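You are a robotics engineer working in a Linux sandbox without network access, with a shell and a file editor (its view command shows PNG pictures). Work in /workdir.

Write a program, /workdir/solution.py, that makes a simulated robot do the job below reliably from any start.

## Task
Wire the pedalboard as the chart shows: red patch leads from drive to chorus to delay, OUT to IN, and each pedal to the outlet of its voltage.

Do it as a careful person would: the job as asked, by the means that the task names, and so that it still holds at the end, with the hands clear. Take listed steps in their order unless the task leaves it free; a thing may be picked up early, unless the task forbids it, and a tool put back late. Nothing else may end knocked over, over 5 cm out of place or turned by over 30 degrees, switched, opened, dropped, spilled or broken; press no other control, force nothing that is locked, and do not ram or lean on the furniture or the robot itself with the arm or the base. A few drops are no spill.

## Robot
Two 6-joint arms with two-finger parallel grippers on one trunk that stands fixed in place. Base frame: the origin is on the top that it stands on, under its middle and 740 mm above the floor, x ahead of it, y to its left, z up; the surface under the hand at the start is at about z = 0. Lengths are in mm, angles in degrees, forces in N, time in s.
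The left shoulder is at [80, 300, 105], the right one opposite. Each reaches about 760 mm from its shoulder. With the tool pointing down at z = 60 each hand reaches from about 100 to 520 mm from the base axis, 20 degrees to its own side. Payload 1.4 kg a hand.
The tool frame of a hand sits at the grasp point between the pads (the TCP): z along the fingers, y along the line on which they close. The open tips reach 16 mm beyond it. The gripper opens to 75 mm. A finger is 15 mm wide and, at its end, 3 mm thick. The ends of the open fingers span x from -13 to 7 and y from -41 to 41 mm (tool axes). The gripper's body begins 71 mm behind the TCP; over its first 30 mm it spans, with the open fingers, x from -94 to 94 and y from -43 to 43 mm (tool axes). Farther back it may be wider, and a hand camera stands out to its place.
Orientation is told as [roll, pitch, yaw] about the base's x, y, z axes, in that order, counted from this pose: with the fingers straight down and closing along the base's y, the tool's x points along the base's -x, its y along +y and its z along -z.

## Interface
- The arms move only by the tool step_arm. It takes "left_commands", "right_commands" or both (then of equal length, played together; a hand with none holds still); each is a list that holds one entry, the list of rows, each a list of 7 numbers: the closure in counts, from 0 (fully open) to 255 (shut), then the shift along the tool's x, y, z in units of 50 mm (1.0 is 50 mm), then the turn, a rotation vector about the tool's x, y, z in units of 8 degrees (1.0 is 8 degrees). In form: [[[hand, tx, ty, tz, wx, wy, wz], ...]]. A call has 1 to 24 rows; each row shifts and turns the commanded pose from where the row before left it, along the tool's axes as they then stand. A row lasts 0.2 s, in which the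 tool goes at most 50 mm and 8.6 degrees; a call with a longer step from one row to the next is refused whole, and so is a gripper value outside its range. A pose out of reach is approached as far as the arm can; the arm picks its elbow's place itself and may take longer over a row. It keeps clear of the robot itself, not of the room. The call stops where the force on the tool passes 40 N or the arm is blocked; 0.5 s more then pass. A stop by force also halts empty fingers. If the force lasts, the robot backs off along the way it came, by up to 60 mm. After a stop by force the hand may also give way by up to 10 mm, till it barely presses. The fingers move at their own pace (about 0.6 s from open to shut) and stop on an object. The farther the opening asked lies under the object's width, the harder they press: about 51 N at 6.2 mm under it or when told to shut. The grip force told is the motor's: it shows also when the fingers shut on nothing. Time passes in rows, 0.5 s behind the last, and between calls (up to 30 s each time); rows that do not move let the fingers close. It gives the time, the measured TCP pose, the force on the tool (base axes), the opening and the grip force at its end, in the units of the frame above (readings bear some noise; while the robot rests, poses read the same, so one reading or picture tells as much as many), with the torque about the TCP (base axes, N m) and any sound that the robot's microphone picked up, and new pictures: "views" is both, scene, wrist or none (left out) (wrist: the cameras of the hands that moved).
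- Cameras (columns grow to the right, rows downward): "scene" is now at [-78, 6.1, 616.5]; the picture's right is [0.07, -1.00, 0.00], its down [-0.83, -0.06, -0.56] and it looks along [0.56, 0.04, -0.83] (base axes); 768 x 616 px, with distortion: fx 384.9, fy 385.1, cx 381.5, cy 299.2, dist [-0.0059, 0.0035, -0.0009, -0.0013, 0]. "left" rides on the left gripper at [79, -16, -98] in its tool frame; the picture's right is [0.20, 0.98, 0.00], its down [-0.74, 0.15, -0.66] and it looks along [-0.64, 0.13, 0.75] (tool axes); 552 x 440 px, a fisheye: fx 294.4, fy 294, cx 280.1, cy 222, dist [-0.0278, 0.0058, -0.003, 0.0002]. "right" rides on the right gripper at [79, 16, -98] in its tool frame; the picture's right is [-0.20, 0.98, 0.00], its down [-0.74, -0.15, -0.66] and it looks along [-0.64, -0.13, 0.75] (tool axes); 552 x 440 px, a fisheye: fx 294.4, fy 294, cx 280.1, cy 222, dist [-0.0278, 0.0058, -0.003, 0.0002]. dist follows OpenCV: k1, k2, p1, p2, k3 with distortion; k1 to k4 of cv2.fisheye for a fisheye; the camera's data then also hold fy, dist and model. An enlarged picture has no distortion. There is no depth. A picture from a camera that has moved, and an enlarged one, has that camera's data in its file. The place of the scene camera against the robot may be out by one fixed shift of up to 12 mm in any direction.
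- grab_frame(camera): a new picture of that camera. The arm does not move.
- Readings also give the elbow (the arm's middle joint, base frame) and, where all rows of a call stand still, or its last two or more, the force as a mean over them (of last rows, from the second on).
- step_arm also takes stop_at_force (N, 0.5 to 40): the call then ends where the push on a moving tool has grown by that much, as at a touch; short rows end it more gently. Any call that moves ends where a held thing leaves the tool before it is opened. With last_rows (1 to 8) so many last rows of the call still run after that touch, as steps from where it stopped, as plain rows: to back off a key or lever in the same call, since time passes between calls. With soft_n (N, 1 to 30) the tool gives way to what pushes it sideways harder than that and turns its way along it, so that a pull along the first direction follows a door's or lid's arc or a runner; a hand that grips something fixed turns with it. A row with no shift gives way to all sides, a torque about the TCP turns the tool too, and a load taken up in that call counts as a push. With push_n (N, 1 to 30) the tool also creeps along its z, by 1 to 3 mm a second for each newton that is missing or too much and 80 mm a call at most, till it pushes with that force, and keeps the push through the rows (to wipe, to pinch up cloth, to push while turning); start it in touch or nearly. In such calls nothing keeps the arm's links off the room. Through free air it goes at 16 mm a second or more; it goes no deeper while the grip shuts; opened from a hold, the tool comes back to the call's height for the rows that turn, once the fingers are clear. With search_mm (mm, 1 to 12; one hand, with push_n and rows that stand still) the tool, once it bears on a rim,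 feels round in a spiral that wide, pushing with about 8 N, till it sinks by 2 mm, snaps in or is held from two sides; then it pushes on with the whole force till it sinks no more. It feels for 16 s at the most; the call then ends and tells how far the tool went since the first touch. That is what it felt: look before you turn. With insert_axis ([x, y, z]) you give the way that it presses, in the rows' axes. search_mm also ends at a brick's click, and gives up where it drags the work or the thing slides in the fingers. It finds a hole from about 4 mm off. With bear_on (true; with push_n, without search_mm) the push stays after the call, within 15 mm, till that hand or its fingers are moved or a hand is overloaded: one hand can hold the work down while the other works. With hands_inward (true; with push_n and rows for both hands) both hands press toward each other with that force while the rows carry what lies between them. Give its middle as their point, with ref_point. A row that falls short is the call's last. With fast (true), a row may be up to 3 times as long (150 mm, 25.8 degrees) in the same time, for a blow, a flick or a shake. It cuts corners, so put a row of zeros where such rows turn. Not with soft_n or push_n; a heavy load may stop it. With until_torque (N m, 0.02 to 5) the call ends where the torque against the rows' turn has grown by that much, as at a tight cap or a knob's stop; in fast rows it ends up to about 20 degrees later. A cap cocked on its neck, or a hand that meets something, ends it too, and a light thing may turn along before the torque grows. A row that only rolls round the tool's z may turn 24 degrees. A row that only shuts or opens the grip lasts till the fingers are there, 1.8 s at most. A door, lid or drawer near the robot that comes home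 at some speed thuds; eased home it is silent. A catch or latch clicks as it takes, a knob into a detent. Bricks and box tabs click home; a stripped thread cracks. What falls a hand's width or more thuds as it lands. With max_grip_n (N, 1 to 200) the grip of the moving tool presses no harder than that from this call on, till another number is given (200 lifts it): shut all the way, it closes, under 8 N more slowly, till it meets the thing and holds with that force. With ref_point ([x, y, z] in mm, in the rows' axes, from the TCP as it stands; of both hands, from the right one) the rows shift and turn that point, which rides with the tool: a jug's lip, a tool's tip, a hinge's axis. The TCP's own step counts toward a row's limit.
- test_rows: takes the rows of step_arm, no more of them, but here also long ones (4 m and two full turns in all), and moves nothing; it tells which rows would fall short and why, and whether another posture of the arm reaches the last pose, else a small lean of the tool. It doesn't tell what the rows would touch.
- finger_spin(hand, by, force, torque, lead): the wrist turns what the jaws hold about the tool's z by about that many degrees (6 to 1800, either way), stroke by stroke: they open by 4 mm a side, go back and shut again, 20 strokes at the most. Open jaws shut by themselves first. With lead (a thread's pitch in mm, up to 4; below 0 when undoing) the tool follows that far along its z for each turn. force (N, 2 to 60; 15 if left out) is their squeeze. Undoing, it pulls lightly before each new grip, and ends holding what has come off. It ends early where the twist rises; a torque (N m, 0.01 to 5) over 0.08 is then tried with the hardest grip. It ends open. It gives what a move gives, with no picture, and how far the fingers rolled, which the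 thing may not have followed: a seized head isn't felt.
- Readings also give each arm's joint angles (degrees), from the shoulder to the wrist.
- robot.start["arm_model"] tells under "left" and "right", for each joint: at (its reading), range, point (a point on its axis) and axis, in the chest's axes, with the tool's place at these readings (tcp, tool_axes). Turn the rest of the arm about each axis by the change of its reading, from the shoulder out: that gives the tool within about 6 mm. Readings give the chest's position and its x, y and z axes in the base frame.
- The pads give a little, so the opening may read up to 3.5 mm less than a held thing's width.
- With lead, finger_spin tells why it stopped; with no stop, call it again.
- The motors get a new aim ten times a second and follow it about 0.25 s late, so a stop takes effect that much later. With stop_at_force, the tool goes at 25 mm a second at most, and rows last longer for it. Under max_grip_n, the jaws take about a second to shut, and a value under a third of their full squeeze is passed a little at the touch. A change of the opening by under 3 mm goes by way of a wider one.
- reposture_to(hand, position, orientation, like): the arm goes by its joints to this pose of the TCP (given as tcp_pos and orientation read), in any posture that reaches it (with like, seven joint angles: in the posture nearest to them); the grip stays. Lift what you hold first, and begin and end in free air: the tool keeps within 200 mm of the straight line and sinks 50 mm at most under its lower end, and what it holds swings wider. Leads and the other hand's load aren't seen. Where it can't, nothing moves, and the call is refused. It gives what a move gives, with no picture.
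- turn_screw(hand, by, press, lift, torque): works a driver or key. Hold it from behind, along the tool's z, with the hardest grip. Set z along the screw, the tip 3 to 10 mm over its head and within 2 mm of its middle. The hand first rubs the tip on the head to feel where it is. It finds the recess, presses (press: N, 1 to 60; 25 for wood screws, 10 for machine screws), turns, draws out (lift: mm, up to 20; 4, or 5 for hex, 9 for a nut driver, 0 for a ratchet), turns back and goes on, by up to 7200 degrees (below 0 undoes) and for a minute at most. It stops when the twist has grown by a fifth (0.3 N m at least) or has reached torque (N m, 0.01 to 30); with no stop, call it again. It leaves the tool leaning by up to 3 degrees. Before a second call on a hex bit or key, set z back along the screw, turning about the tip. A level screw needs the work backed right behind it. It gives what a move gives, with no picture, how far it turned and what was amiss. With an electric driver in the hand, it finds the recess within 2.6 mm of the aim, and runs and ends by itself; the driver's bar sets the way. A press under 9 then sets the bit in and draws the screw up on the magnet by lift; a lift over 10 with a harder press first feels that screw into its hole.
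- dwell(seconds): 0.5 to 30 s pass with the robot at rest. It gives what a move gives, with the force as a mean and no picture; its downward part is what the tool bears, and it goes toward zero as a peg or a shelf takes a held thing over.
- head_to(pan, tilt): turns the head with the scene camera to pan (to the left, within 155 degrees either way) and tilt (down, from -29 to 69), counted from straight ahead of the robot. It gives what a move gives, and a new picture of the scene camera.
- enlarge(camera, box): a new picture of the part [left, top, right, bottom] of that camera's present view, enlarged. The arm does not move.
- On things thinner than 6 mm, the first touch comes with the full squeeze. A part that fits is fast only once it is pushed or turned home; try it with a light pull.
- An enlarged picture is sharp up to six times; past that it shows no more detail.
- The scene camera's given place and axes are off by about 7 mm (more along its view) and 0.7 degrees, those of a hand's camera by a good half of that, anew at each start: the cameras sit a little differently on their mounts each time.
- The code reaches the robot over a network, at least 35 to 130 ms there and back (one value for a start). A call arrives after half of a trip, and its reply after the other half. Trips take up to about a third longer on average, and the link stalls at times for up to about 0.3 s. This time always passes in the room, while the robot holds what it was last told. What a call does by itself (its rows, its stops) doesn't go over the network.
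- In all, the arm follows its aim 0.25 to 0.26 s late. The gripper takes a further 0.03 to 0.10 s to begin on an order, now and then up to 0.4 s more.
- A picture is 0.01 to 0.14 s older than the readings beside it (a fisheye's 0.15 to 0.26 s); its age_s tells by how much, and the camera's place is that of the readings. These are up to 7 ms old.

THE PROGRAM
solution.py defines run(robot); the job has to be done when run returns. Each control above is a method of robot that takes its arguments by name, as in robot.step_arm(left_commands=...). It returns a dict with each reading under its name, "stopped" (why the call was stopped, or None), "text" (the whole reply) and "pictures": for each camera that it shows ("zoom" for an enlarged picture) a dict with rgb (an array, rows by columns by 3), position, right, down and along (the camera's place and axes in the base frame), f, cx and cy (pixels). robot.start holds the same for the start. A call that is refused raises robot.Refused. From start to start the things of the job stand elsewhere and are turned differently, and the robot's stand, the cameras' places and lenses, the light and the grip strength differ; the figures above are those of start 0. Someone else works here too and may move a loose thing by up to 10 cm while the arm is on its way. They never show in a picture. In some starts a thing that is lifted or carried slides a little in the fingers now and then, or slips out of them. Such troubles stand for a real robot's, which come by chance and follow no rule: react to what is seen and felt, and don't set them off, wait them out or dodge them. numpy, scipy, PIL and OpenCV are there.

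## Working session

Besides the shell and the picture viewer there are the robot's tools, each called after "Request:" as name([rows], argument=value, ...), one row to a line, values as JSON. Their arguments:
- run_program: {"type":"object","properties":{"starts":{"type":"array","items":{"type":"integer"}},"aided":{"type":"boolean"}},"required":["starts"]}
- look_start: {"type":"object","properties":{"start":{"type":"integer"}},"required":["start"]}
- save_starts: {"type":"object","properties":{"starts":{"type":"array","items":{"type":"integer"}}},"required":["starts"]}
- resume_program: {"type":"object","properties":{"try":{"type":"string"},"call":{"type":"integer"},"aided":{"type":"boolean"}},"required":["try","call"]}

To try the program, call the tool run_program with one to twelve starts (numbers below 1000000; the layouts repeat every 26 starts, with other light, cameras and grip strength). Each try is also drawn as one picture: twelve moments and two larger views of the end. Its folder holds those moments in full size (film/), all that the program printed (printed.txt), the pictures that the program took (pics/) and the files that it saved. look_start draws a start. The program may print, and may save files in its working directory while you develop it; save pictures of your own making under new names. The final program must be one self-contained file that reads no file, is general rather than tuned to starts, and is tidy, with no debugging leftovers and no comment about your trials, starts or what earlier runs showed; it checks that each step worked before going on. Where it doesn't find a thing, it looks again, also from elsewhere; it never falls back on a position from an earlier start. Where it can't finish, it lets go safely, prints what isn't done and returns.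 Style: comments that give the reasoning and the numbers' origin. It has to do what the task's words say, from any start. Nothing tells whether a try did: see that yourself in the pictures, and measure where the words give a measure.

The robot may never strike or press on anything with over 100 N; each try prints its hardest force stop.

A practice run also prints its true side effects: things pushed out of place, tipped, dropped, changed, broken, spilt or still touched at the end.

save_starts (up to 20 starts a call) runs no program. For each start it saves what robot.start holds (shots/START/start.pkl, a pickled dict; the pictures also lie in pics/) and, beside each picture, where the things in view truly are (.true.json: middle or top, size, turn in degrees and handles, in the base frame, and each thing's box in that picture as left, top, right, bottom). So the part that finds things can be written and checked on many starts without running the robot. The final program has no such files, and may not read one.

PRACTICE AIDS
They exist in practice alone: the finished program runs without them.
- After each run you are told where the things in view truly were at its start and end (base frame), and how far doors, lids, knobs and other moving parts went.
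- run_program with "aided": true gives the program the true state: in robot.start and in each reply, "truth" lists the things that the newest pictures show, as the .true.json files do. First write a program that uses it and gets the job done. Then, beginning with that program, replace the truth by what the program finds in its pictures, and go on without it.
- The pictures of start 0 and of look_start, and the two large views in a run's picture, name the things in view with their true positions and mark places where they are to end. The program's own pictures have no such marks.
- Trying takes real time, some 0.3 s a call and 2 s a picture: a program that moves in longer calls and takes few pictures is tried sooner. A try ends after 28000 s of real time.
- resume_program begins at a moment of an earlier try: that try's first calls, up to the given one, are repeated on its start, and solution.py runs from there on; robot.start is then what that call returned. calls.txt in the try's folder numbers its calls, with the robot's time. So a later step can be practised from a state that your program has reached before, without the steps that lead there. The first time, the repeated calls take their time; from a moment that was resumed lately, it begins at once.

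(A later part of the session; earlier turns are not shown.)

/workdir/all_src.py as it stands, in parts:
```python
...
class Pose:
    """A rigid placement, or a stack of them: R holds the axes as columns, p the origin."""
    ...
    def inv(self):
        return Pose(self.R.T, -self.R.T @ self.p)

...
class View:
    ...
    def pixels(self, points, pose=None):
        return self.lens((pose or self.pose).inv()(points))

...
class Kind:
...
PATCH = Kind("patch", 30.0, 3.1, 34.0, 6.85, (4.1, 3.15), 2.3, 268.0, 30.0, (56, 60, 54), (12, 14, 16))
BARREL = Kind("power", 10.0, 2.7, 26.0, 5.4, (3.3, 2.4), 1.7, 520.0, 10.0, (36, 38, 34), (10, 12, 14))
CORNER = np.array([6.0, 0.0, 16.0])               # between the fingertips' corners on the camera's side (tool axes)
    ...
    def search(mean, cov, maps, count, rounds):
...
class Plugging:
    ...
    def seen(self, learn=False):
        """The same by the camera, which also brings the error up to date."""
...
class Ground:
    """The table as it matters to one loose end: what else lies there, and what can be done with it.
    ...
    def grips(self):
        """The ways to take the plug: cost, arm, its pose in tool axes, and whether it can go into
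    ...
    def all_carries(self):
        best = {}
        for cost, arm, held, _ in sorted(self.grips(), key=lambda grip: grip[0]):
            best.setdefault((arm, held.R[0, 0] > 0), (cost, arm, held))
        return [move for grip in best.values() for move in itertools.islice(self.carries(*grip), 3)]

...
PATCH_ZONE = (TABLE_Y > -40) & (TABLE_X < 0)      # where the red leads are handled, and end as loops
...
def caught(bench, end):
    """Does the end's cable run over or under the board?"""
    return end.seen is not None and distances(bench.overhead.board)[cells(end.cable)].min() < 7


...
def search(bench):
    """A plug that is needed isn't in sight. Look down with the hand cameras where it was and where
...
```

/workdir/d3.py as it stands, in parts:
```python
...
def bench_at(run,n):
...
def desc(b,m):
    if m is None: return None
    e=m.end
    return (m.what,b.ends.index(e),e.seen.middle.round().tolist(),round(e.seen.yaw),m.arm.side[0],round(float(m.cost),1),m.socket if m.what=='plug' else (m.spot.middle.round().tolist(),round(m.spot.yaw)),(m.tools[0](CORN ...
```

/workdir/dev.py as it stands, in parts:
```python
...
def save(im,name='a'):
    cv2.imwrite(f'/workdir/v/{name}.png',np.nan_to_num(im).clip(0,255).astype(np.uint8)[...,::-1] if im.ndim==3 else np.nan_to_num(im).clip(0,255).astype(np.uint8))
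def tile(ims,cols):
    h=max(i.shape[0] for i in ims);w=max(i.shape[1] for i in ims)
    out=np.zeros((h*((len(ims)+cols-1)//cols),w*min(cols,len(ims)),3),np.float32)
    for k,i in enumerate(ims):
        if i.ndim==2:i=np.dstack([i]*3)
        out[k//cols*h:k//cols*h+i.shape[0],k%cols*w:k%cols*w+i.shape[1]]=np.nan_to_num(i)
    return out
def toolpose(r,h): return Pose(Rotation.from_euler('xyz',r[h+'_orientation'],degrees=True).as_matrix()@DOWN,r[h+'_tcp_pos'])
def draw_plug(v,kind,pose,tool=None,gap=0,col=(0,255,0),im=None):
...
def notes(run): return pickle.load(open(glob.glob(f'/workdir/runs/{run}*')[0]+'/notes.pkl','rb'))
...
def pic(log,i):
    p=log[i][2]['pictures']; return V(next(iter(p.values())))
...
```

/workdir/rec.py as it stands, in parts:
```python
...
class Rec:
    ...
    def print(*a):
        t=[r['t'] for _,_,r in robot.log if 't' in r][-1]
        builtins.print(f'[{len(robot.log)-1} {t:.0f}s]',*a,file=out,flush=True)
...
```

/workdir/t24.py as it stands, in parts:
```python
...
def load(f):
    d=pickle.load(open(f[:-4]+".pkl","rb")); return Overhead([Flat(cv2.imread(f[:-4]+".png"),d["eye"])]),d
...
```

View /workdir/v/a.png

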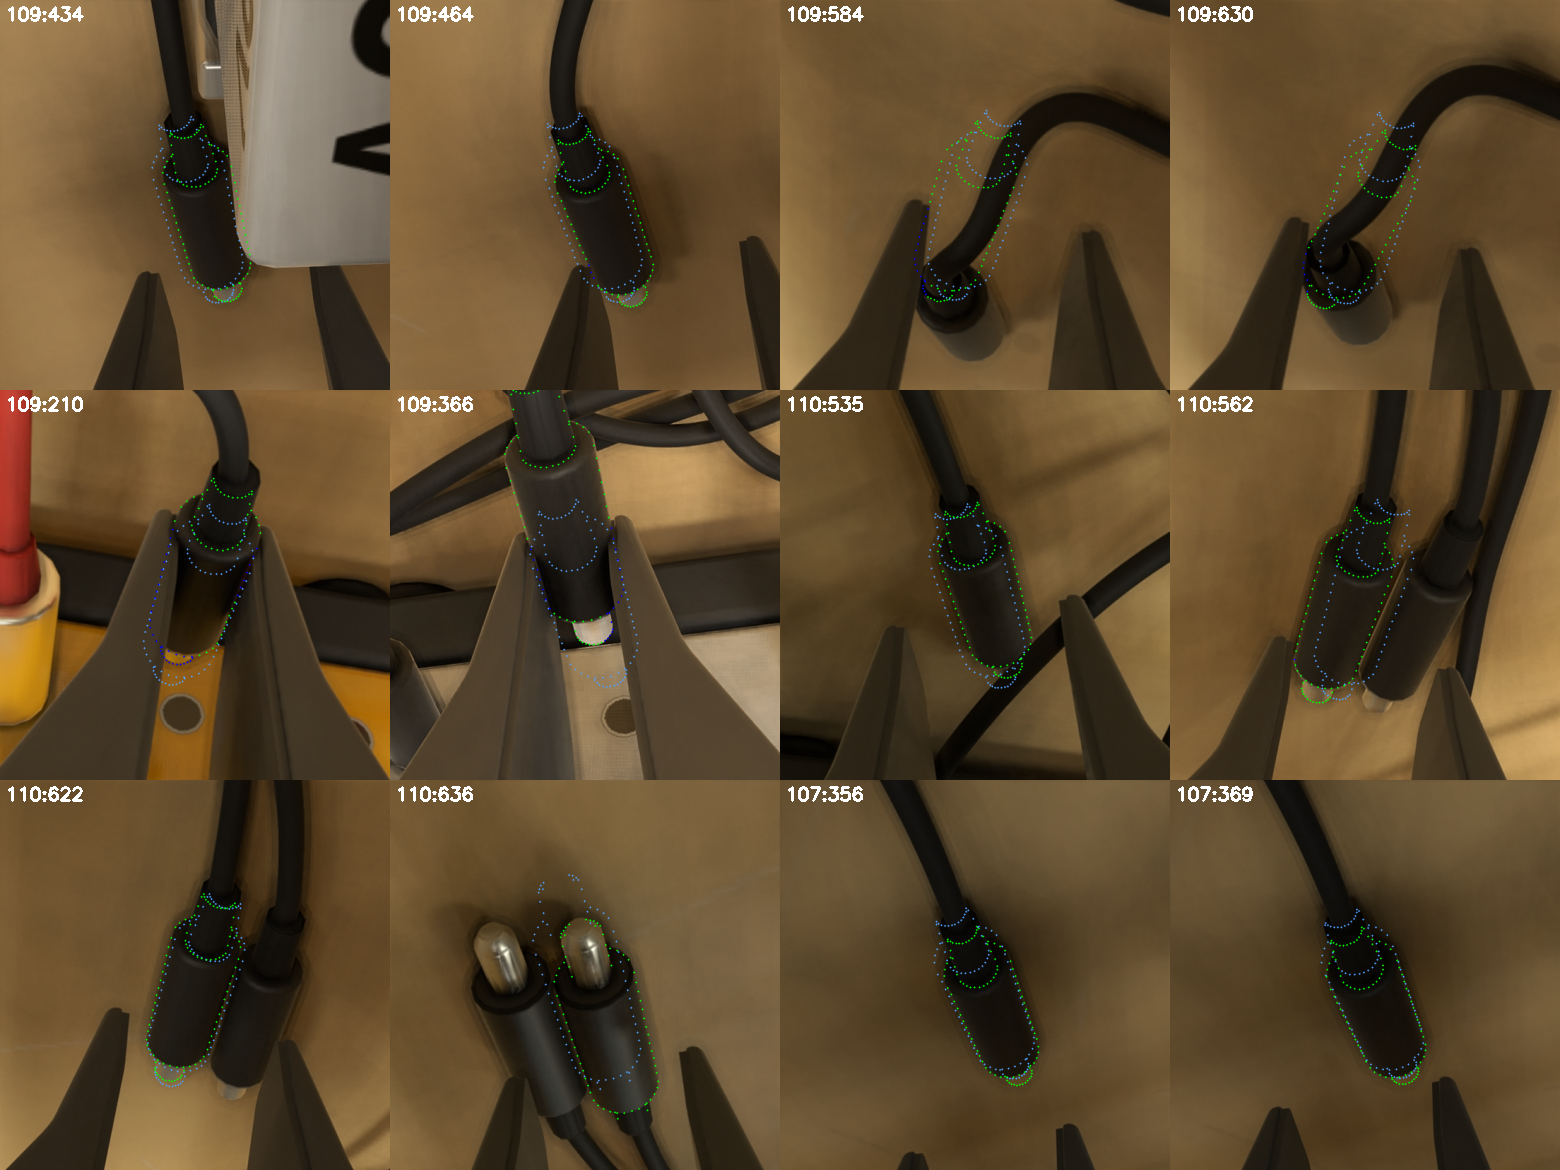

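```bash
cd /workdir && cat t32.py; for s in 109 110 107; do echo $s; grep "   down\|STEP" runs/019_start$s/out.txt | cut -c1-100 | awk '/STEP/{s=$4" "$5" "$6" "$7" "$8" "$9" "$10; next}{print $0, s}' | head -24; done
```

```text
from dev import *
run=sys.argv[1]; log=loadlog(run); lo,hi=int(sys.argv[2]),int(sys.argv[3])
st=log[0][2]
for h in ('left','right'):
    ch=Chain(st,h); C=commands(log,h)
    for i,c in C.items():
        if lo<=i<=hi:
            r=log[i][2]; t=toolpose(r,h); rows=log[i][1][h+'_commands'][0]
            if np.abs(rows[-1][1:]).max()==0: print(i,h[0],len(rows),t.p.round(),'cmd-read',c.minus(t).round(1),'dq',(ch.solve(c)-ch.solve(t)).round(1),'F',r[h+'_force'],r[h+'_finger_gap'],(r['stopped'] or '')[:20])
109
[48 59s]    down [-4.3  3.5  0.2  1.   0.5 -0.1] [-0.2  1.5  7.2] plug 0 [-205.3 84.7] -89 left cost
[72 92s]    down [-0.9 -2.4  3.6  0.4 -0.1  0.2] [-0.3 -0.3  3.2] plug 1 [-155.9 105.7] 82 right cost
[98 128s]    down [-3.5  1.   0.5  0.3  0.5  0.4] [0.5 2.6 5.5] plug 3 [-83.1 142.1] -101 left cost
[124 162s]    down [-3.3  2.   0.7  0.3  1.   0.2] [-1.1 -1.6  6.8] plug 2 [-85.3 194. ] 46 left
[148 191s]    down [-4.4 -1.6  0.  -0.4  0.6  0.1] [-0.5 -1.1  4.7] plug 7 [-84.5 -88.8] 69 right cost
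[187 245s]    down [-0.4 -2.2 -0.2 -0.7  0.4  2.6] [ 0.6 -0.8  7. ] carry 6 [-35.7 -54.6] 70 right cost
[204 266s]    down [ 2.9 -0.4  1.8 -0.3 -0.   0.5] [-0.3 -0.4  2.6] plug 6 [-80.2 -57. ] 6 left
[227 293s]    down [ 1.7  1.1  1.5 -0.2 -0.1  0.1] [-0.4 -0.9  2.2] plug 6 [-91.7 -59.9] -7 left cost
[265 338s]    down [ 0.1  3.2  3.   0.3 -0.   0.4] [-1.1 -0.8  5.6] plug 6 [-141.1 -24.3] 17 left cost
[299 380s]    down [  4.  -11.3   1.   -0.9   0.7   2.6] [ 1.3 -1.4  9.1] plug 4 [-211.5 -122.4] 127 right cost
[333 428s]    down [ 0.8 -5.4  0.  -0.3  0.3  3. ] [ 2.  -1.1  5. ] plug 5 [-169. -79.6] 152 right cost
[360 466s]    down [14.8  4.4  0.5  0.2 -1.2  2.3] [-0.3  0.5  3. ] plug 9 [ 4.3 -292.3] -69 right
[385 495s]    down [ 4.  -1.7  0.4 -0.4  0.9  2.3] [-1.3  0.8  7.3] plug 9 [ -68.1 -265.8] -57 right
[410 522s]    down [ 2.4 -2.1 -0.3 -0.4  1.   2.4] [-1.7  1.4  5.3] plug 9 [ -62.2 -248.1] -48 right
[435 552s]    down [ 5.1  4.   6.8 -0.5 -0.2  2.2] [-1.2  1.   5.4] plug 8 [ 0.2 -293.2] -80 right
[448 568s]    down [ 5.8  3.1  3.4 -0.6  0.1  1.9] [-0.2  1.4  2.4] carry 8 [ -5. -295.2] -87 right
[465 588s]    down [ 7.2  0.4  8.7 -0.3  0.1  2.1] [ 0.4  1.6 10.9] plug 8 [ -64.3 -344.3] -82 right
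[507 637s]    down [ 7.2  0.4 -0.2 -0.1 -0.3  1.8] [-0.6  0.5  2.9] plug 8 [ -72.2 -339.7] -92 right
[523 655s]    down [ 6.7  1.   1.3 -0.1 -0.3  1.6] [-0.2  0.   2.9] plug 8 [ -42.3 -339.8] -87 right
[567 719s]    down [ 2.8  0.6 -1.  -0.3  1.5  0.7] [-1.2  1.   2. ] carry 8 [ -48.5 -348.5] -115 right
[597 757s]    down [ -4.5 -13.1   0.4  -1.1   2.4   0.8] [-6.2 -1.4 14.1] carry 8 [-182.7 -234.9] -116 right cost
[658 832s]    down [-9.5 -7.5 -2.2 -1.   1.5 -1.4] [-2.5  0.1  8.8] carry 8 [-177. -219.8] -119 right cost
[690 868s]    down [ 1.6  2.2  8.9  0.  -0.1  0.4] [ 1.2 -1.6  6.4] plug 8 [-199.3 -218. ] -125 left
[719 900s]    down [-7.4 -4.6 -0.6 -0.7  1.3 -1.3] [-2.2  0.4  9.2] carry 8 [-168. -213.1] -128 right cost
110
[32 38s]    down [-0.3 -0.6  0.9  0.  -0.   0.1] [-0.3  0.   2.9] plug 6 [-83. -65.3] 100 right cost
[63 80s]    down [ 0.   0.4  1.6  0.3 -0.2  0. ] [ 0.7 -0.2  2.5] plug 6 [-70. -95.7] 80 right cost
[94 121s]    down [ 0.2 -0.   3.   0.1 -0.2 -0.2] [-0.1 -1.4  2.1] plug 7 [-42.9 -62.9] 95 right cost
[125 161s]    down [ 0.1 -0.5  0.6 -0.1  0.2 -0.3] [ 0.5 -0.6  2.5] plug 6 [ -86.5 -118.3] 74 right
[165 216s]    down [-3.4 -1.1  0.5 -0.1  0.8 -0.1] [-0.8  2.3  4.7] plug 1 [-99. 213.6] -87 left cost
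[189 248s]    down [-3.   1.6 -0.   0.3  0.7  0. ] [-1.5 -2.4  5.2] plug 0 [-122.1 107.3] 67 left cost
[212 278s]    down [-2.6  1.  -0.3  0.3  0.6 -0.1] [0.6 2.1 5.1] plug 2 [-170.9 134.2] -114 left cost
[236 310s]    down [-1.2  1.6  1.6  0.5  0.3  0.4] [1.2 0.9 6.1] plug 3 [-180. -8.6] -98 left cost
[261 342s]    down [ 1.2 -0.3  0.6  0.1 -0.  -0.1] [ 0.3 -0.3  3. ] plug 5 [ -96.9 -114.9] 85 right
[287 376s]    down [ 0.7 -2.3  1.  -0.3  0.  -0.3] [ 1.  -2.   5.8] carry 4 [-130.9 -107.5] 86 right cost
[304 398s]    down [-1.7 -1.8  2.6 -0.2 -0.1 -0.2] [ 0.5 -0.3  2.1] plug 4 [ -91.8 -121.9] -14 left
[328 424s]    down [ 2.  -2.1  4.7 -0.1 -0.8 -0.3] [ 0.1 -0.1  2.4] plug 9 [ 152.9 -351.6] 35 right
[367 475s]    down [ 1.4 -1.4  1.3  0.2 -0.3 -0.1] [0.3 0.1 2.9] plug 8 [ 67.8 -350. ] 43
[407 520s]    down [-1.8  0.3  1.3 -0.2  0.5  0.2] [-1.2  0.8  6.4] plug 9 [ -74.8 -294.5] -30 right
[536 705s]    down [-2.4 -0.3  7.4  0.1  0.1 -0.3] [-1.6 -0.4  6.5] carry 8 [ -50.1 -202.4] 31 right
[563 740s]    down [-1.1 -0.4 10.1 -0.3 -0.2 -0.4] [ 1.2 -2.5  8.5] plug 8 [-138. -179.7] -24 left cost
[623 813s]    down [11.   0.7  2.3  0.4 -2.1  0.4] [1.7 1.  2.6] plug 8 [-187.6 92.4] -100 left cost
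[637 835s]    down [ 1.5 -0.5  8.8  0.5 -0.2 -0. ] [1.3 1.6 5.6] carry 8 [-184.4 86.2] -95 right cost
[652 852s]    down [-4.   2.6  2.1  0.4  1.3  0.1] [-1.9  2.5  8.6] plug 8 [-184.6 87.1] -94 left cost
[692 903s]    down [-1.7  0.4  2.  -0.4  1.4  0.2] [-0.2  0.6  8.4] plug 8 [-120.4 216.1] -35 left cost
107
[32 37s]    down [-1.  -2.5  2.1 -0.5  0.4 -0.3] [ 0.7 -1.4  5.3] plug 6 [-68.6 -6.8] 90 right cost
[70 95s]    down [-0.8 -3.1  1.4 -0.4  0.5 -0.1] [ 1.6 -2.2  7.4] plug 7 [ -78.8 -122.7] 67 right
[95 126s]    down [-3.1  3.8  0.2  0.6  0.8  0.2] [-0.   2.1  8.1] plug 1 [-172.4 86.2] -61 left cost
[120 160s]    down [-1.4 -0.3  1.7  0.2 -0.3  0.1] [-0.6 -1.3  3.5] plug 0 [-139.8 103.9] 74 right cost
[150 202s]    down [-4.7  0.8  0.7  0.2  1.   0.1] [0.2 2.3 6.9] plug 3 [-161.9 220.5] -95 left cost
[174 233s]    down [-2.5  1.3  0.1  0.4  0.8  0.2] [0.7 0.7 6.4] plug 2 [-105.1 206.4] 57 left cost
[201 265s]    down [-0.4 -2.1  2.6 -0.5  0.3 -0.2] [ 1.  -1.8  9.5] plug 5 [-167.4 -82. ] 78 right
[243 324s]    down [-0.4 -2.2  2.2 -0.6  0.  -0.4] [ 0.2 -1.4  7.6] plug 5 [-189.9 -58.2] 80 right cost
[316 413s]    down [-2.  -1.3  0.8 -0.5  0.5  0.1] [ 0.8 -0.9  7. ] carry 4 [-129. -93.4] 74 right cost
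[333 434s]    down [-2.3  3.6  1.5  0.3  0.1  0. ] [-2.4 -0.2  6. ] plug 4 [-117.6 -48.2] 29 left cost
[357 463s]    down [-1.1 -2.5  8.4 -0.1 -0.4  0. ] [1.5 0.3 6.2] plug 8 [ 214.7 -284.8] -17 right
[370 478s]    down [-0.8 -3.5  7.1  0.1 -0.2 -0.3] [1.6 1.3 6.2] plug 8 [ 215. -284.5] -17 right
[444 581s]    down [ 0.5 -0.9  7.2  0.  -0.2 -0.3] [-0.5 -1.   4.5] plug 8 [ 213.5 -285.3] -17 right
[486 636s]    down [-9.9 -1.8 -1.3 -0.7  2.1 -0.2] [ 0.6 -0.2  8.3] carry 8 [ 216.1 -295.6] -33 right
[499 651s]    down [-7.4 -3.9 -0.4 -0.1  1.6  0. ] [5.8 1.7 9.6] plug 8 [ 221.9 -302.7] -31 right
[529 689s]    down [-6.6  0.2  2.9  0.   1.8  0.3] [-0.5  2.8  5.9] carry 8 [ -74.9 -342. ] -73
[546 708s]    down [-8.9 -1.1  0.6 -0.1  2.2  0.1] [-0.1  1.5  1.8] carry 8 [ -78.6 -334.9] -68 right
[563 727s]    down [-7.8 -0.3  1.7  0.   1.8  0.3] [-0.3  1.8  2.1] plug 8 [ -89.7 -338.7] -79 right
[639 822s]    down [-5.8 -1.4  3.1 -0.2  1.3  0.3] [-0.2  1.2  3.6] plug 9 [-108.6 -269.2] -34 right cost
```

```bash
cd /workdir && cat > crop.py <<'E'
from dev import *
# crop.py RUN:call,call : hand picture round the fingertips, enlarged
ims=[]
for a in sys.argv[1:]:
    run,_,calls=a.partition(':'); run=run.replace('/','_start'); log=loadlog(run)
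    for c in map(int,calls.split(',')):
        v=pic(log,c); h=log[c][1]['camera']; im=v.rgb
        if log[c][0]!='enlarge':
            r=[l[2] for l in log[:c+1] if h+'_tcp_pos' in l[2]][-1]; t=toolpose(r,h); px=v.pixels(t(CORNER-14*X-8*Z),v.told).astype(int)
            im=im[px[1]-45:px[1]+45,px[0]-45:px[0]+45]
        im=cv2.resize(im,(390,390),interpolation=cv2.INTER_CUBIC); im=255*(im.clip(0,255)/255)**.7
        cv2.putText(im,f'{run[9:]}:{c}',(5,20),0,.6,(255,255,255),2); ims.append(im)
save(tile(ims,4))
E
python crop.py 019/110:38,44,75,274,334,349,386,426; sed -n '/^\[36 /,/^\[49 /p' runs/019_start110/out.txt; python t32.py 019_start110 36 45;  grep -h "fit\|tip " runs/019_start110/out.txt | sed -n 1,14p
```

```text
[36 45s]    sight right 13 [-1.6  0.1  1.1  0.3  0.2  0.6]
[36 45s]    tip [-30.5   1.6  30.4   0.4   0.4   0.9] [3.3 4.3 0.5] 9.4
[38 46s]    fit 0.59 [ 0.2  0.  -0.6] [-0.   1.5 -0.2]
[39 46s]    sight right 7 [ 0.4  0.2  1.   0.5 -0.   0.4]
[39 46s]    tip [-14.7  -2.8  -4.9  -0.2   1.8  -0.3] [0.  0.9 1.7] 9.5
[40 48s]    before [-8.6 -0.7 -0.9]
[41 50s]    entered [3.1 0.6 2.9]
[42 52s]    pushed 10 [ 5.8 -0.1  3. ] [-18.1  -4.   -1. ]  None
[44 53s]    sight right 9 [-0.1 -0.6  0.7  0.2  0.1  0.1]
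[44 53s]    tip [ 1.8 -0.1 -0.3 -0.1  0.4 -0.4] [ 5.2  3.5 -0.4] 9.5
[49 63s] SETBACK the power plug stands on the rim
37 r 3 [340. -74.  49.] cmd-read [ 2.5 -2.3 -4.3 -0.9 -0.4 -0.1] dq [-0.1  0.6  0.2 -0.6  0.9 -0.2] F [0.0, 0.9, 1.7] 9.5 
40 r 4 [346. -72.  52.] cmd-read [ 6.5  2.3  0.5  0.3 -0.1  0.3] dq [-0.5  1.  -1.4 -0.1 -0.3 -0.7] F [-4.9, -3.6, -1.5] 9.5 
41 r 5 [358. -71.  55.] cmd-read [16.2  3.9  1.8  0.8 -2.2 -0.5] dq [-0.7  1.2 -1.6 -2.   0.6 -0.5] F [-8.7, -3.1, -1.4] 9.5 
42 r 9 [361. -72.  56.] cmd-read [ 73.   11.4  23.5   4.1 -14.8  -4.3] dq [ -2.4   1.3  -3.2 -12.5   5.9  -0.5] F [-18.1, -4.0, -1.0] 9.5 
43 r 4 [357. -70.  53.] cmd-read [ 1.5 -1.   4.   0.3 -1.6 -0.6] dq [ 0.1 -1.2  0.9 -0.9  0.9  0.5] F [5.2, 3.5, -0.4] 9.5 
45 r 4 [341. -71.  53.] cmd-read [-0.8  0.9  4.3  0.5 -1.3 -0.7] dq [ 0.5 -1.3  0.8 -0.7  0.8  1. ] F [5.4, 4.0, 0.4] 9.5 
[31 36s]    fit 0.6 [ 3.5 -0.6 -1.2] [-0.   1.6  2.8]
[36 45s]    tip [-30.5   1.6  30.4   0.4   0.4   0.9] [3.3 4.3 0.5] 9.4
[38 46s]    fit 0.59 [ 0.2  0.  -0.6] [-0.   1.5 -0.2]
[39 46s]    tip [-14.7  -2.8  -4.9  -0.2   1.8  -0.3] [0.  0.9 1.7] 9.5
[44 53s]    tip [ 1.8 -0.1 -0.3 -0.1  0.4 -0.4] [ 5.2  3.5 -0.4] 9.5
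[62 78s]    fit 0.56 [ 4.4 -0.3 -2.1] [0.  0.7 1.8]
[67 86s]    tip [-28.5   3.5  32.    0.4  -0.    0.5] [4.  4.6 2.3] 9.5
[69 87s]    fit 0.56 [-1.3  0.1 -1.3] [-0.   0.6 -0.4]
[70 87s]    tip [-15.7  -0.   -2.7  -0.    0.9  -0.5] [1.3 1.5 2. ] 9.5
[75 94s]    tip [ 1.4 -0.3 -0.7  0.   0.6 -0.2] [ 3.6  3.1 -1. ] 9.5
[93 119s]    fit 0.57 [ 4.7 -1.6 -1. ] [0.  1.2 2.2]
[98 127s]    tip [-30.3   1.3  32.8   0.   -0.1   0.5] [4.2 4.5 1.6] 9.9
[100 128s]    fit 0.61 [ 0.   0.2 -2.3] [ 0.   1.7 -0. ]
[101 128s]    tip [-14.5  -1.   -4.8  -0.1   1.8  -0.1] [0.1 1.1 1.6] 9.9
```

View /workdir/v/a.png

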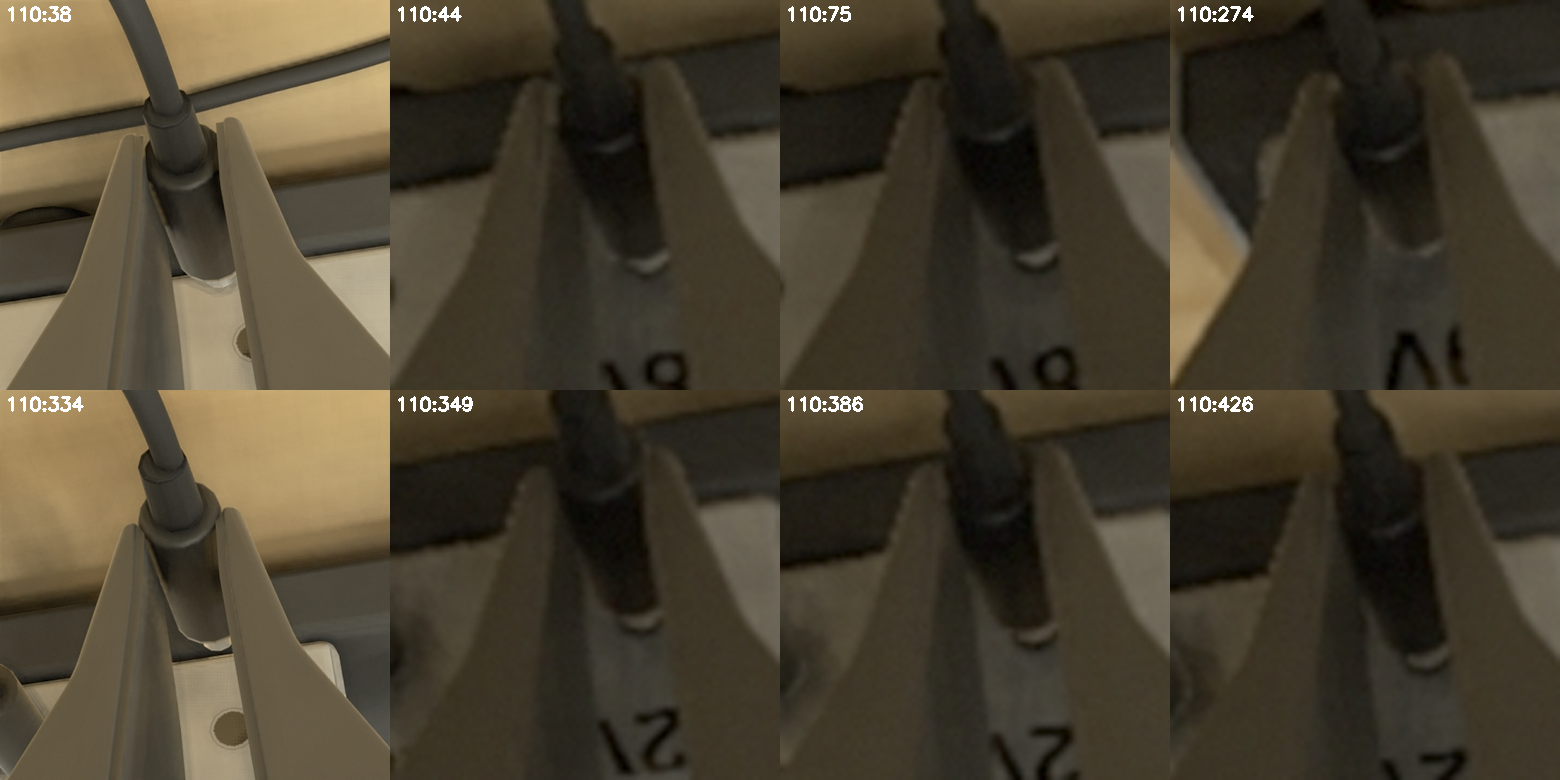

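```bash
cd /workdir && cat > ins.py <<'E'
import sys,glob,re,numpy as np
np.set_printoptions(precision=1,suppress=True,linewidth=200)
vec=lambda l:np.array([float(x) for x in re.search(r'\] +\w+ (?:\d+ )?\[([^\]]*)\]',l).group(1).split()])
rows=[]
for d in sorted(glob.glob(f'runs/{sys.argv[1]}*')):
    L=[l for l in open(d+'/out.txt') if re.search('STEP|before|entered|rubbed|pushed|SETBACK',l)]
    for i,l in enumerate(L):
        if 'STEP' in l: kind='patch' if re.search(r'plug [0-3] ',l) else 'power'; arm='L' if 'left' in l else 'R'
        if 'entered' in l:
            nx=L[i+1]; res='rub' if 'rubbed' in nx else 'snap' if 'snap' in nx else 'nosnap'
            if res=='rub': res+='-ok' if 'pushed' in L[i+2] else '-fail'
            if res=='nosnap': res+='-2nd' if 'snap' in L[i+2] else '-fail'
            rows.append((kind,res,arm,vec(L[i-1]),vec(l)))
import collections
for k,c in sorted(collections.Counter((r[0],r[1]) for r in rows).items()):
    b=np.array([r[3] for r in rows if r[:2]==k]); e=np.array([r[4] for r in rows if r[:2]==k])
    print(k,c,'before',b.mean(0),b.std(0),'entered',e.mean(0),e.std(0))
if len(sys.argv)>2:
  for r in rows:
    if r[0]=='power' and r[1]!='snap': print(*r)
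E
python ins.py 019 v
```

```text
('patch', 'nosnap-2nd') 2 before [-4.7  0.2  2. ] [0.7 0.8 0.4] entered [9.9 0.5 3.1] [0.1 0.5 0.9]
('patch', 'snap') 35 before [-3.9 -0.1  0.1] [1.4 0.8 1.5] entered [8.  0.4 0.5] [1.5 0.6 0.4]
('power', 'nosnap-2nd') 3 before [-4.4 -0.1  0.9] [0.3 0.7 0.2] entered [4.8 1.5 1.9] [0.5 0.7 0.2]
('power', 'nosnap-fail') 6 before [-5.3 -0.7  0.8] [1.7 0.9 1.9] entered [ 3.5 -0.5  2.7] [0.3 1.2 1.5]
('power', 'rub-fail') 24 before [-5.4  0.   0.5] [2.6 1.6 2. ] entered [1.7 0.4 2.5] [1.  1.6 2. ]
('power', 'rub-ok') 14 before [-5.6 -0.4 -0.3] [3.5 1.3 1.8] entered [ 2.4 -0.4  1.5] [0.6 1.3 1.5]
('power', 'snap') 28 before [-4.1 -0.1  0.3] [1.6 1.1 1.2] entered [ 4.2 -0.2  0.2] [1.1 0.7 0.8]
power rub-fail R [-5.2 -1.7  0.8] [1.9 0.8 2.4]
power rub-ok R [-3.4  0.9  0.8] [ 2.8 -0.9  0.8]
power rub-fail R [-5.3  3.4  5.2] [2.  4.1 3.3]
power rub-fail R [-5.5  1.4  1.3] [ 2.7 -0.8  2.5]
power rub-ok R [-4.9 -0.4  0.6] [ 2.8 -0.1  1.3]
power rub-fail R [-6.8  0.7 -1.6] [1.7 0.7 0.9]
power rub-fail R [-5.6  1.2 -1.1] [2.9 0.7 0.8]
power rub-fail R [-4.7  0.3  0.2] [ 2.1 -1.3 -0. ]
power rub-ok R [-5.2  0.8  0.7] [ 2.5 -0.6  0.6]
power rub-fail R [-9.7 -0.9  0. ] [1.1 1.4 2.4]
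power rub-ok R [-6.6  0.6  1.4] [0.9 2.  3.6]
power rub-fail R [-14.7  -2.   -3.7] [-0.2  0.5  3.7]
power rub-ok R [-13.1   0.3   0.6] [ 1.2 -2.1  4.4]
power rub-fail L [-1.9  1.5 -1.4] [1.3 0.  2.9]
power rub-fail L [-3.8 -1.1  1.1] [ 3.  -3.5  6.9]
power rub-ok L [-2.9 -1.   0.4] [ 3.  -0.7  3.4]
power rub-ok L [-3.5  0.2 -0.2] [ 2.1 -1.9  2.2]
power nosnap-2nd R [-4.  -0.5  0.8] [5.1 1.4 1.7]
power rub-fail L [-2.4 -1.1  0.3] [ 1.7 -0.7  0.4]
power rub-ok L [-1.9  0.6  0.4] [2.4 0.8 0.3]
power rub-fail R [-4.6  0.6  2. ] [-0.8 -0.6 -0.3]
power rub-ok R [ 0.7 -0.6 -1.9] [ 2.7 -2.5 -1.8]
power rub-ok R [-11.4  -0.6  -0.9] [ 2.4 -0.8  1.8]
power rub-fail R [-3.9  4.5  3.9] [1.1 2.3 4.7]
power rub-fail R [-5.5  1.  -1.5] [1.7 1.3 5.7]
power rub-fail R [-3.6 -1.8 -2.5] [2.5 1.  3.8]
power nosnap-fail R [-8.6 -0.7 -0.9] [3.1 0.6 2.9]
power nosnap-fail R [-5.4  0.2  1.5] [ 3.7 -0.4  4. ]
power rub-fail R [-8.3 -1.8 -0.8] [2.6 1.2 4.7]
power nosnap-2nd R [-4.5 -0.7  0.8] [5.3 2.5 1.7]
power rub-fail R [-5.   0.1  1. ] [1.3 2.6 3.1]
power nosnap-fail R [-4.5  0.4 -0.5] [3.4 0.7 2.5]
power rub-fail R [-7.3 -0.2  1.1] [2.1 1.5 3.5]
power nosnap-fail R [-5.9 -0.5 -1.2] [3.8 0.2 2.6]
power rub-fail R [-4.4 -0.6  1.1] [ 2.8 -0.4  2. ]
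power nosnap-2nd R [-4.6  0.9  1.2] [4.1 0.7 2.2]
power rub-fail L [-4.  -0.2  0.4] [ 1.7 -0.4  2.1]
power rub-fail L [-4.7  0.3  0.5] [0.6 0.1 1. ]
power rub-fail L [-3.5 -0.   0.5] [-0.3 -0.1  0.8]
power rub-ok L [-7.6  1.3  0.2] [3.  1.3 1.5]
power rub-ok R [-6.1 -1.6 -0.7] [3.  0.9 0.6]
power rub-ok L [-5.3 -1.4  0.7] [ 2.8 -0.2  1.9]
power rub-ok R [-7.2 -4.  -6.2] [ 2.3 -0.1  0.5]
power rub-fail L [-4.1 -2.8  4.6] [2.2 1.3 4. ]
power nosnap-fail L [-4.  -2.2  4.4] [ 3.9 -1.7  4.5]
power rub-fail L [-4.2 -0.3 -0.1] [ 2.7 -3.  -1.6]
power nosnap-fail L [-3.5 -1.1  1.4] [ 3.4 -2.5 -0.1]
```

```bash
cd /workdir && sed -n '/^\[619 /,/^\[631 /p' runs/019_start110/out.txt | cut -c1-250; grep -c "short:\|refused" runs/019*/out.txt; grep -h "short:\|refused" runs/019*/out.txt | cut -c1-220 | head; python - <<'E'
from dev import *
log=loadlog('019_start110')
for i in range(619,626): print(i,log[i][0],log[i][2].get('stopped'),log[i][2]['text'][:200].replace('\n',' | '))
log=loadlog('019_start109')
print(log[176][2]['text'][:900])
E
```

```text
[619 802s] STEP plug 8 [-187.6   92.4] -100 left cost 18.8 ('chorus', 1) ('pitch', 20, '')
[622 811s]    fit 0.52 [ 0.8 -0.5 -0.9] [0.  1.3 0.8]
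[623 813s]    down [11.   0.7  2.3  0.4 -2.1  0.4] [1.7 1.  2.6]
[624 818s] SETBACK the left hand holds 20.1 mm instead of 10.8
[631 826s] look base [-384.2 -101.8] -0.2 [None, None, None, None, None, None, None, None, 0.95, None]
runs/019_start104/out.txt:0
runs/019_start105/out.txt:0
runs/019_start106/out.txt:0
runs/019_start107/out.txt:0
runs/019_start108/out.txt:0
runs/019_start109/out.txt:0
runs/019_start110/out.txt:0
runs/019_start111/out.txt:0
runs/019_start112/out.txt:3
runs/019_start113/out.txt:0
[82 107s]    short: ["left hand out of reach, approached as far as the arm can: row 13 (row 13: the arm would meet the robot's body; short by 34.0 mm and 0.0 degrees)"]
[84 109s]    short: ["left hand out of reach, approached as far as the arm can: row 1 (row 1: the arm would meet the robot's body; short by 22.0 mm and 1.0 degrees)"]
[86 110s]    short: ["left hand out of reach, approached as far as the arm can: row 1 (row 1: the arm would meet the robot's body; short by 13.0 mm and 1.0 degrees)"]
619 test_rows None every row is in reach
620 step_arm None t: 809.5 | left_tcp_pos: [204.8, 219.5, 69.8] | left_orientation: [-5.6, -20.4, -97.1] | left_force: [1.4, 1.4, 1.8] | left_torque: [0.06, 0.06, 0.03] | left_finger_gap: 20.8 | left_finger_force: 0.2 | left_joint a
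621 step_arm None t: 810.7 | left_tcp_pos: [209.4, 217.2, 41.3] | left_orientation: [-4.1, -20.8, -97.6] | left_force: [0.0, 0.7, 2.4] | left_mean force: [0.59, 1.08, 2.22] | left_torque: [0.06, 0.07, 0.04] | left_finger_gap: 20.8
622 enlarge None 4.65 times; it has an f, cx and cy of its own
623 step_arm None t: 812.6 | left_tcp_pos: [219.6, 215.5, 18.1] | left_orientation: [-1.6, -20.2, -97.6] | left_force: [1.7, 1.0, 2.6] | left_torque: [-0.03, 0.07, 0.02] | left_finger_gap: 21.4 | left_finger_force: 1.6 | left_joint 
624 step_arm None t: 818.4 | left_tcp_pos: [218.2, 215.3, 16.8] | left_orientation: [-1.9, -20.2, -97.3] | left_force: [0.8, 1.1, 2.5] | left_mean force: [1.45, 1.7, 4.39] | left_torque: [0.01, -0.02, 0.01] | left_finger_gap: 20.1
625 step_arm None t: 819.5 | left_tcp_pos: [218.0, 215.6, 16.5] | left_orientation: [-2.0, -20.1, -97.3] | left_force: [-0.5, 1.6, 3.7] | left_mean force: [0.58, 0.93, 3.87] | left_torque: [0.0, -0.01, 0.02] | left_finger_gap: 28.
t: 228.9
left_tcp_pos: [313.9, 323.5, 279.1]
left_orientation: [-2.0, -39.5, 8.3]
left_force: [-0.4, -0.8, -0.2]
left_torque: [0.0, 0.0, -0.03]
left_finger_gap: 21.3
left_finger_force: 0.1
left_joint angles: [-5.8, -20.7, 0.0, 90.6, 70.6, 89.6, 1.9]
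left_elbow: [-14.3, 291.2, 351.6]
right_tcp_pos: [326.5, -41.8, 36.0]
right_orientation: [1.4, -8.6, 62.1]
right_force: [-5.2, -2.8, -1.1]
right_torque: [-0.04, 0.0, -0.03]
right_finger_gap: 0.2
right_finger_force: 44.6
right_joint angles: [44.4, 26.0, 0.0, 92.0, 54.2, 86.1, -17.5]
right_elbow: [159.6, -209.6, 342.5]
right joints allow a turn about the tool's z of: [140.0, -100.0]
chest position: [0.0, 0.0, 105.1]
chest axes: [[1.0, 0.0, 0.0], [0.0, 1.0, 0.0], [0.0, 0.0, 1.0]]
head pan, tilt: [0.1, 56.1]
stopped in row 6 (right hand): the held thing left the tool; the commanded pose is now the measured one
```

```bash
cd /workdir && cat > t35.py <<'E'
from dev import *
import collections
for d in sorted(glob.glob(f'runs/{sys.argv[1]}*')):
    run=d[5:]; log=loadlog(run); R=collections.defaultdict(list)
    for w,n,k in notes(run):
        if w=='fit' and k['sigma'][1]<1:
            g,p,t=Pose(*k['guess']),Pose(*k['plug']),Pose(*k['tool']); kind=PATCH if k['kind']=='patch' else BARREL
            c=(t.inv()@p)(-(kind.back-4)*X); R[log[n][1]['camera']].append(c)
    print(run,{h:(len(v),np.median(v,0).round(1).tolist(),np.std(v,0).round(1).tolist()) for h,v in R.items()})
E
python t35.py 019; grep -h "tips \[" runs/019*/out.txt
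```

```text
019_start104 {'left': (6, [6.9, 0.1, 9.6], [2.3, 0.1, 1.1]), 'right': (3, [0.3, 0.6, 11.8], [0.3, 0.3, 1.5])}
019_start105 {'left': (1, [2.6, -0.0, 9.8], [0.0, 0.0, 0.0])}
019_start106 {'right': (8, [1.0, 0.0, 12.8], [2.6, 0.1, 1.2]), 'left': (4, [6.1, -0.0, 9.1], [2.6, 0.1, 1.7])}
019_start107 {'right': (12, [0.2, 0.3, 12.6], [3.6, 0.3, 1.6]), 'left': (4, [5.2, 0.0, 10.0], [2.9, 0.1, 1.6])}
019_start108 {'left': (8, [1.0, 0.0, 11.4], [3.8, 0.1, 2.9]), 'right': (5, [1.0, 0.2, 12.8], [2.4, 0.1, 1.7])}
019_start109 {'left': (8, [4.5, -0.1, 11.1], [2.6, 0.2, 1.4]), 'right': (11, [-1.2, 0.1, 12.5], [6.6, 0.3, 1.3])}
019_start110 {'right': (12, [1.0, 0.1, 13.9], [1.0, 0.1, 1.3]), 'left': (9, [1.7, -0.1, 10.4], [3.2, 0.3, 1.5])}
019_start111 {'left': (6, [6.6, 0.0, 9.4], [2.8, 0.2, 2.1]), 'right': (4, [0.2, 0.4, 13.0], [1.5, 0.2, 1.2])}
019_start112 {'left': (6, [5.3, -0.0, 9.2], [1.3, 0.0, 1.1]), 'right': (5, [-0.9, 0.3, 12.6], [2.0, 0.3, 2.6])}
019_start113 {'right': (4, [1.1, 0.1, 13.2], [4.1, 0.2, 1.3]), 'left': (11, [2.5, 0.1, 11.7], [3.0, 0.3, 1.7])}
[15 17s]    tips [ 6.5 -0.8 -0. ]
[25 27s]    tips [ 5.5 -0.2  0.3]
[12 14s]    tips [ 9.3  3.8 -5.7]
[15 17s]    tips [ 9.4  3.8 -5.7]
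[18 19s]    tips [ 9.4  3.8 -5.7]
[31 32s]    tips [-6.6  6.   9.7]
[15 18s]    tips [ 0.3  2.5 -4.7]
[18 20s]    tips [ 0.3  2.5 -4.7]
[28 31s]    tips [ 4.1  1.7 -1.6]
[15 17s]    tips [-1.7 -0.1 -5. ]
[25 28s]    tips [ 3.2 -6.5 -0.9]
[15 17s]    tips [-4.   1.6 -0.7]
[19 22s]    tips [7.2 9.8 3.7]
[25 28s]    tips [ 4.8 -5.7 -3.2]
[28 30s]    tips [ 4.8 -5.7 -3.2]
[18 19s]    tips [-0.1 -1.5 -5.9]
[28 29s]    tips [-1.2  3.  -1.8]
[15 18s]    tips [4.  0.1 0.9]
[25 28s]    tips [-0.7  4.1 -4.5]
[15 17s]    tips [-8.7  5.2  6.5]
[18 19s]    tips [-8.7  5.2  6.5]
[21 22s]    tips [-8.7  5.2  6.5]
[24 24s]    tips [-8.7  5.2  6.5]
[31 31s]    tips [5.  0.3 0.3]
[34 33s]    tips [5.  0.3 0.3]
[37 35s]    tips [5.  0.3 0.3]
[15 18s]    tips [ 2.5 -0.7 -1.7]
[22 27s]    tips [-4.1 -4.9  4.9]
[25 29s]    tips [-4.1 -4.9  4.9]
[15 18s]    tips [-3.6  0.7  1.8]
[18 21s]    tips [-3.6  0.7  1.8]
[37 40s]    tips [  5.   -0.7 -10.1]
```

```bash
cd /workdir && python - <<'E'
import json
t=json.load(open('shots/3/pics/000_scene.true.json'))
th=t['things'] if isinstance(t,dict) else t
for x in th: print({k:v for k,v in x.items() if k!='box'})
from d3 import *
b=bench_at('019/107',89)
for k,e in enumerate(b.ends): print(k,e.socket,e.seen and (e.seen.middle,round(e.seen.yaw),round(e.seen.score,2),caught(b,e),len(e.cable)))
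for k in (8,9):
    e=b.ends[k]
    if e.seen:
        g=Ground(b,e,None,PATCH_ZONE); print(k,[(round(float(c),1),a.side) for c,a,h,f in g.grips()],[desc(b,m) for m in g.all_carries()][:3])
log=loadlog('019_start107'); i=[i for i in range(90) if log[i][0]=='enlarge' and log[i][1]['camera']=='scene'][-1]
j=[i for i in range(90) if log[i][0]=='grab_frame' and log[i][1]['camera']=='scene'][-1]
save(tile([pic(log,i).rgb,pic(log,j).rgb],2))
E
```

```text
{'name': 'red patch lead', 'centre': [266.0, 319.0, 3.0], 'corners': [[254.0, 373.0, 2.0], [239.0, 254.0, 7.0], [279.0, 249.0, 7.0], [284.0, 370.0, 2.0]], 'top_z': 7.0}
{'name': 'patch plug', 'centre': [275.0, 214.0, 7.0], 'size': [14.0, 14.0, 74.0], 'yaw': -52.0, 'tilt': 90, 'foot_top_z': [0.0, 14.0]}
{'name': 'patch plug', 'centre': [235.0, 219.0, 7.0], 'size': [14.0, 14.0, 74.0], 'yaw': -60.0, 'tilt': 90, 'foot_top_z': [0.0, 14.0]}
{'name': 'red patch lead', 'centre': [199.0, 187.0, 3.0], 'corners': [[185.0, 239.0, 2.0], [159.0, 225.0, 2.0], [213.0, 118.0, 7.0], [248.0, 136.0, 7.0]], 'top_z': 7.0}
{'name': 'patch plug', 'centre': [265.0, 105.0, 7.0], 'size': [14.0, 14.0, 74.0], 'yaw': -18.0, 'tilt': 90, 'foot_top_z': [0.0, 14.0]}
{'name': 'patch plug', 'centre': [229.0, 87.0, 7.0], 'size': [14.0, 14.0, 74.0], 'yaw': -26.0, 'tilt': 90, 'foot_top_z': [0.0, 14.0]}
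{'name': 'black power lead', 'centre': [217.0, -224.0, 2.0], 'corners': [[223.0, -94.0, 5.0], [179.0, -332.0, 2.0], [211.0, -339.0, 2.0], [262.0, -102.0, 5.0]], 'top_z': 5.0}
{'name': 'black power plug', 'centre': [227.0, -74.0, 6.0], 'size': [11.0, 11.0, 46.0], 'yaw': -4.0, 'tilt': 90, 'foot_top_z': [0.0, 11.0]}
{'name': 'black power plug', 'centre': [266.0, -82.0, 6.0], 'size': [11.0, 11.0, 46.0], 'yaw': 0.0, 'tilt': 90, 'foot_top_z': [0.0, 11.0]}
{'name': 'black power lead', 'centre': [348.0, -148.0, 2.0], 'corners': [[369.0, -20.0, 5.0], [329.0, -19.0, 5.0], [331.0, -261.0, 2.0], [363.0, -262.0, 2.0]], 'top_z': 5.0}
{'name': 'black power plug', 'centre': [329.0, 2.0, 6.0], 'size': [11.0, 11.0, 46.0], 'yaw': 7.0, 'tilt': 90, 'foot_top_z': [0.0, 11.0]}
{'name': 'black power plug', 'centre': [369.0, 1.0, 6.0], 'size': [11.0, 11.0, 46.0], 'yaw': 10.0, 'tilt': 90, 'foot_top_z': [0.0, 11.0]}
{'name': 'black power lead', 'centre': [472.0, -224.0, 28.0], 'corners': [[380.0, -192.0, 59.0], [372.0, -231.0, 27.0], [581.0, -271.0, 5.0], [597.0, -233.0, 5.0]], 'top_z': 71.0}
{'name': 'black power plug', 'centre': [616.0, -242.0, 6.0], 'size': [11.0, 11.0, 46.0], 'yaw': 53.0, 'tilt': 90, 'foot_top_z': [0.0, 11.0]}
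{'name': 'black power plug', 'centre': [600.0, -279.0, 6.0], 'size': [11.0, 11.0, 46.0], 'yaw': 65.0, 'tilt': 90, 'foot_top_z': [0.0, 11.0]}
{'name': 'pedalboard', 'centre': [465.0, 8.0, 40.0], 'size': [502.0, 142.0, 79.0], 'yaw': -91.0, 'tilt': 0, 'foot_top_z': [0.0, 79.0]}
0 None (array([-137.72,  103.59]), -63, np.float64(0.99), np.False_, 55)
1 None (array([-172.41,   86.24]), -61, np.float64(0.96), np.False_, 55)
2 None (array([-121.57,  216.79]), -94, np.float64(0.94), np.False_, 54)
3 None (array([-161.18,  220.35]), -94, np.float64(0.83), np.False_, 54)
4 None (array([-129.84,  -93.17]), 71, np.float64(0.98), np.False_, 48)
5 None (array([-167.18,  -81.98]), 77, np.float64(0.94), np.True_, 78)
6 ('supply', 1) (array([  13.6 , -186.82]), 0, 1.0, np.True_, 108)
7 ('delay', 1) None
8 None (array([ 207.55, -283.45]), -21, np.float64(1.0), np.True_, 33)
9 None (array([ 220.99, -245.47]), -23, np.float64(1.0), np.False_, 6)
8 [] []
9 [] []
```

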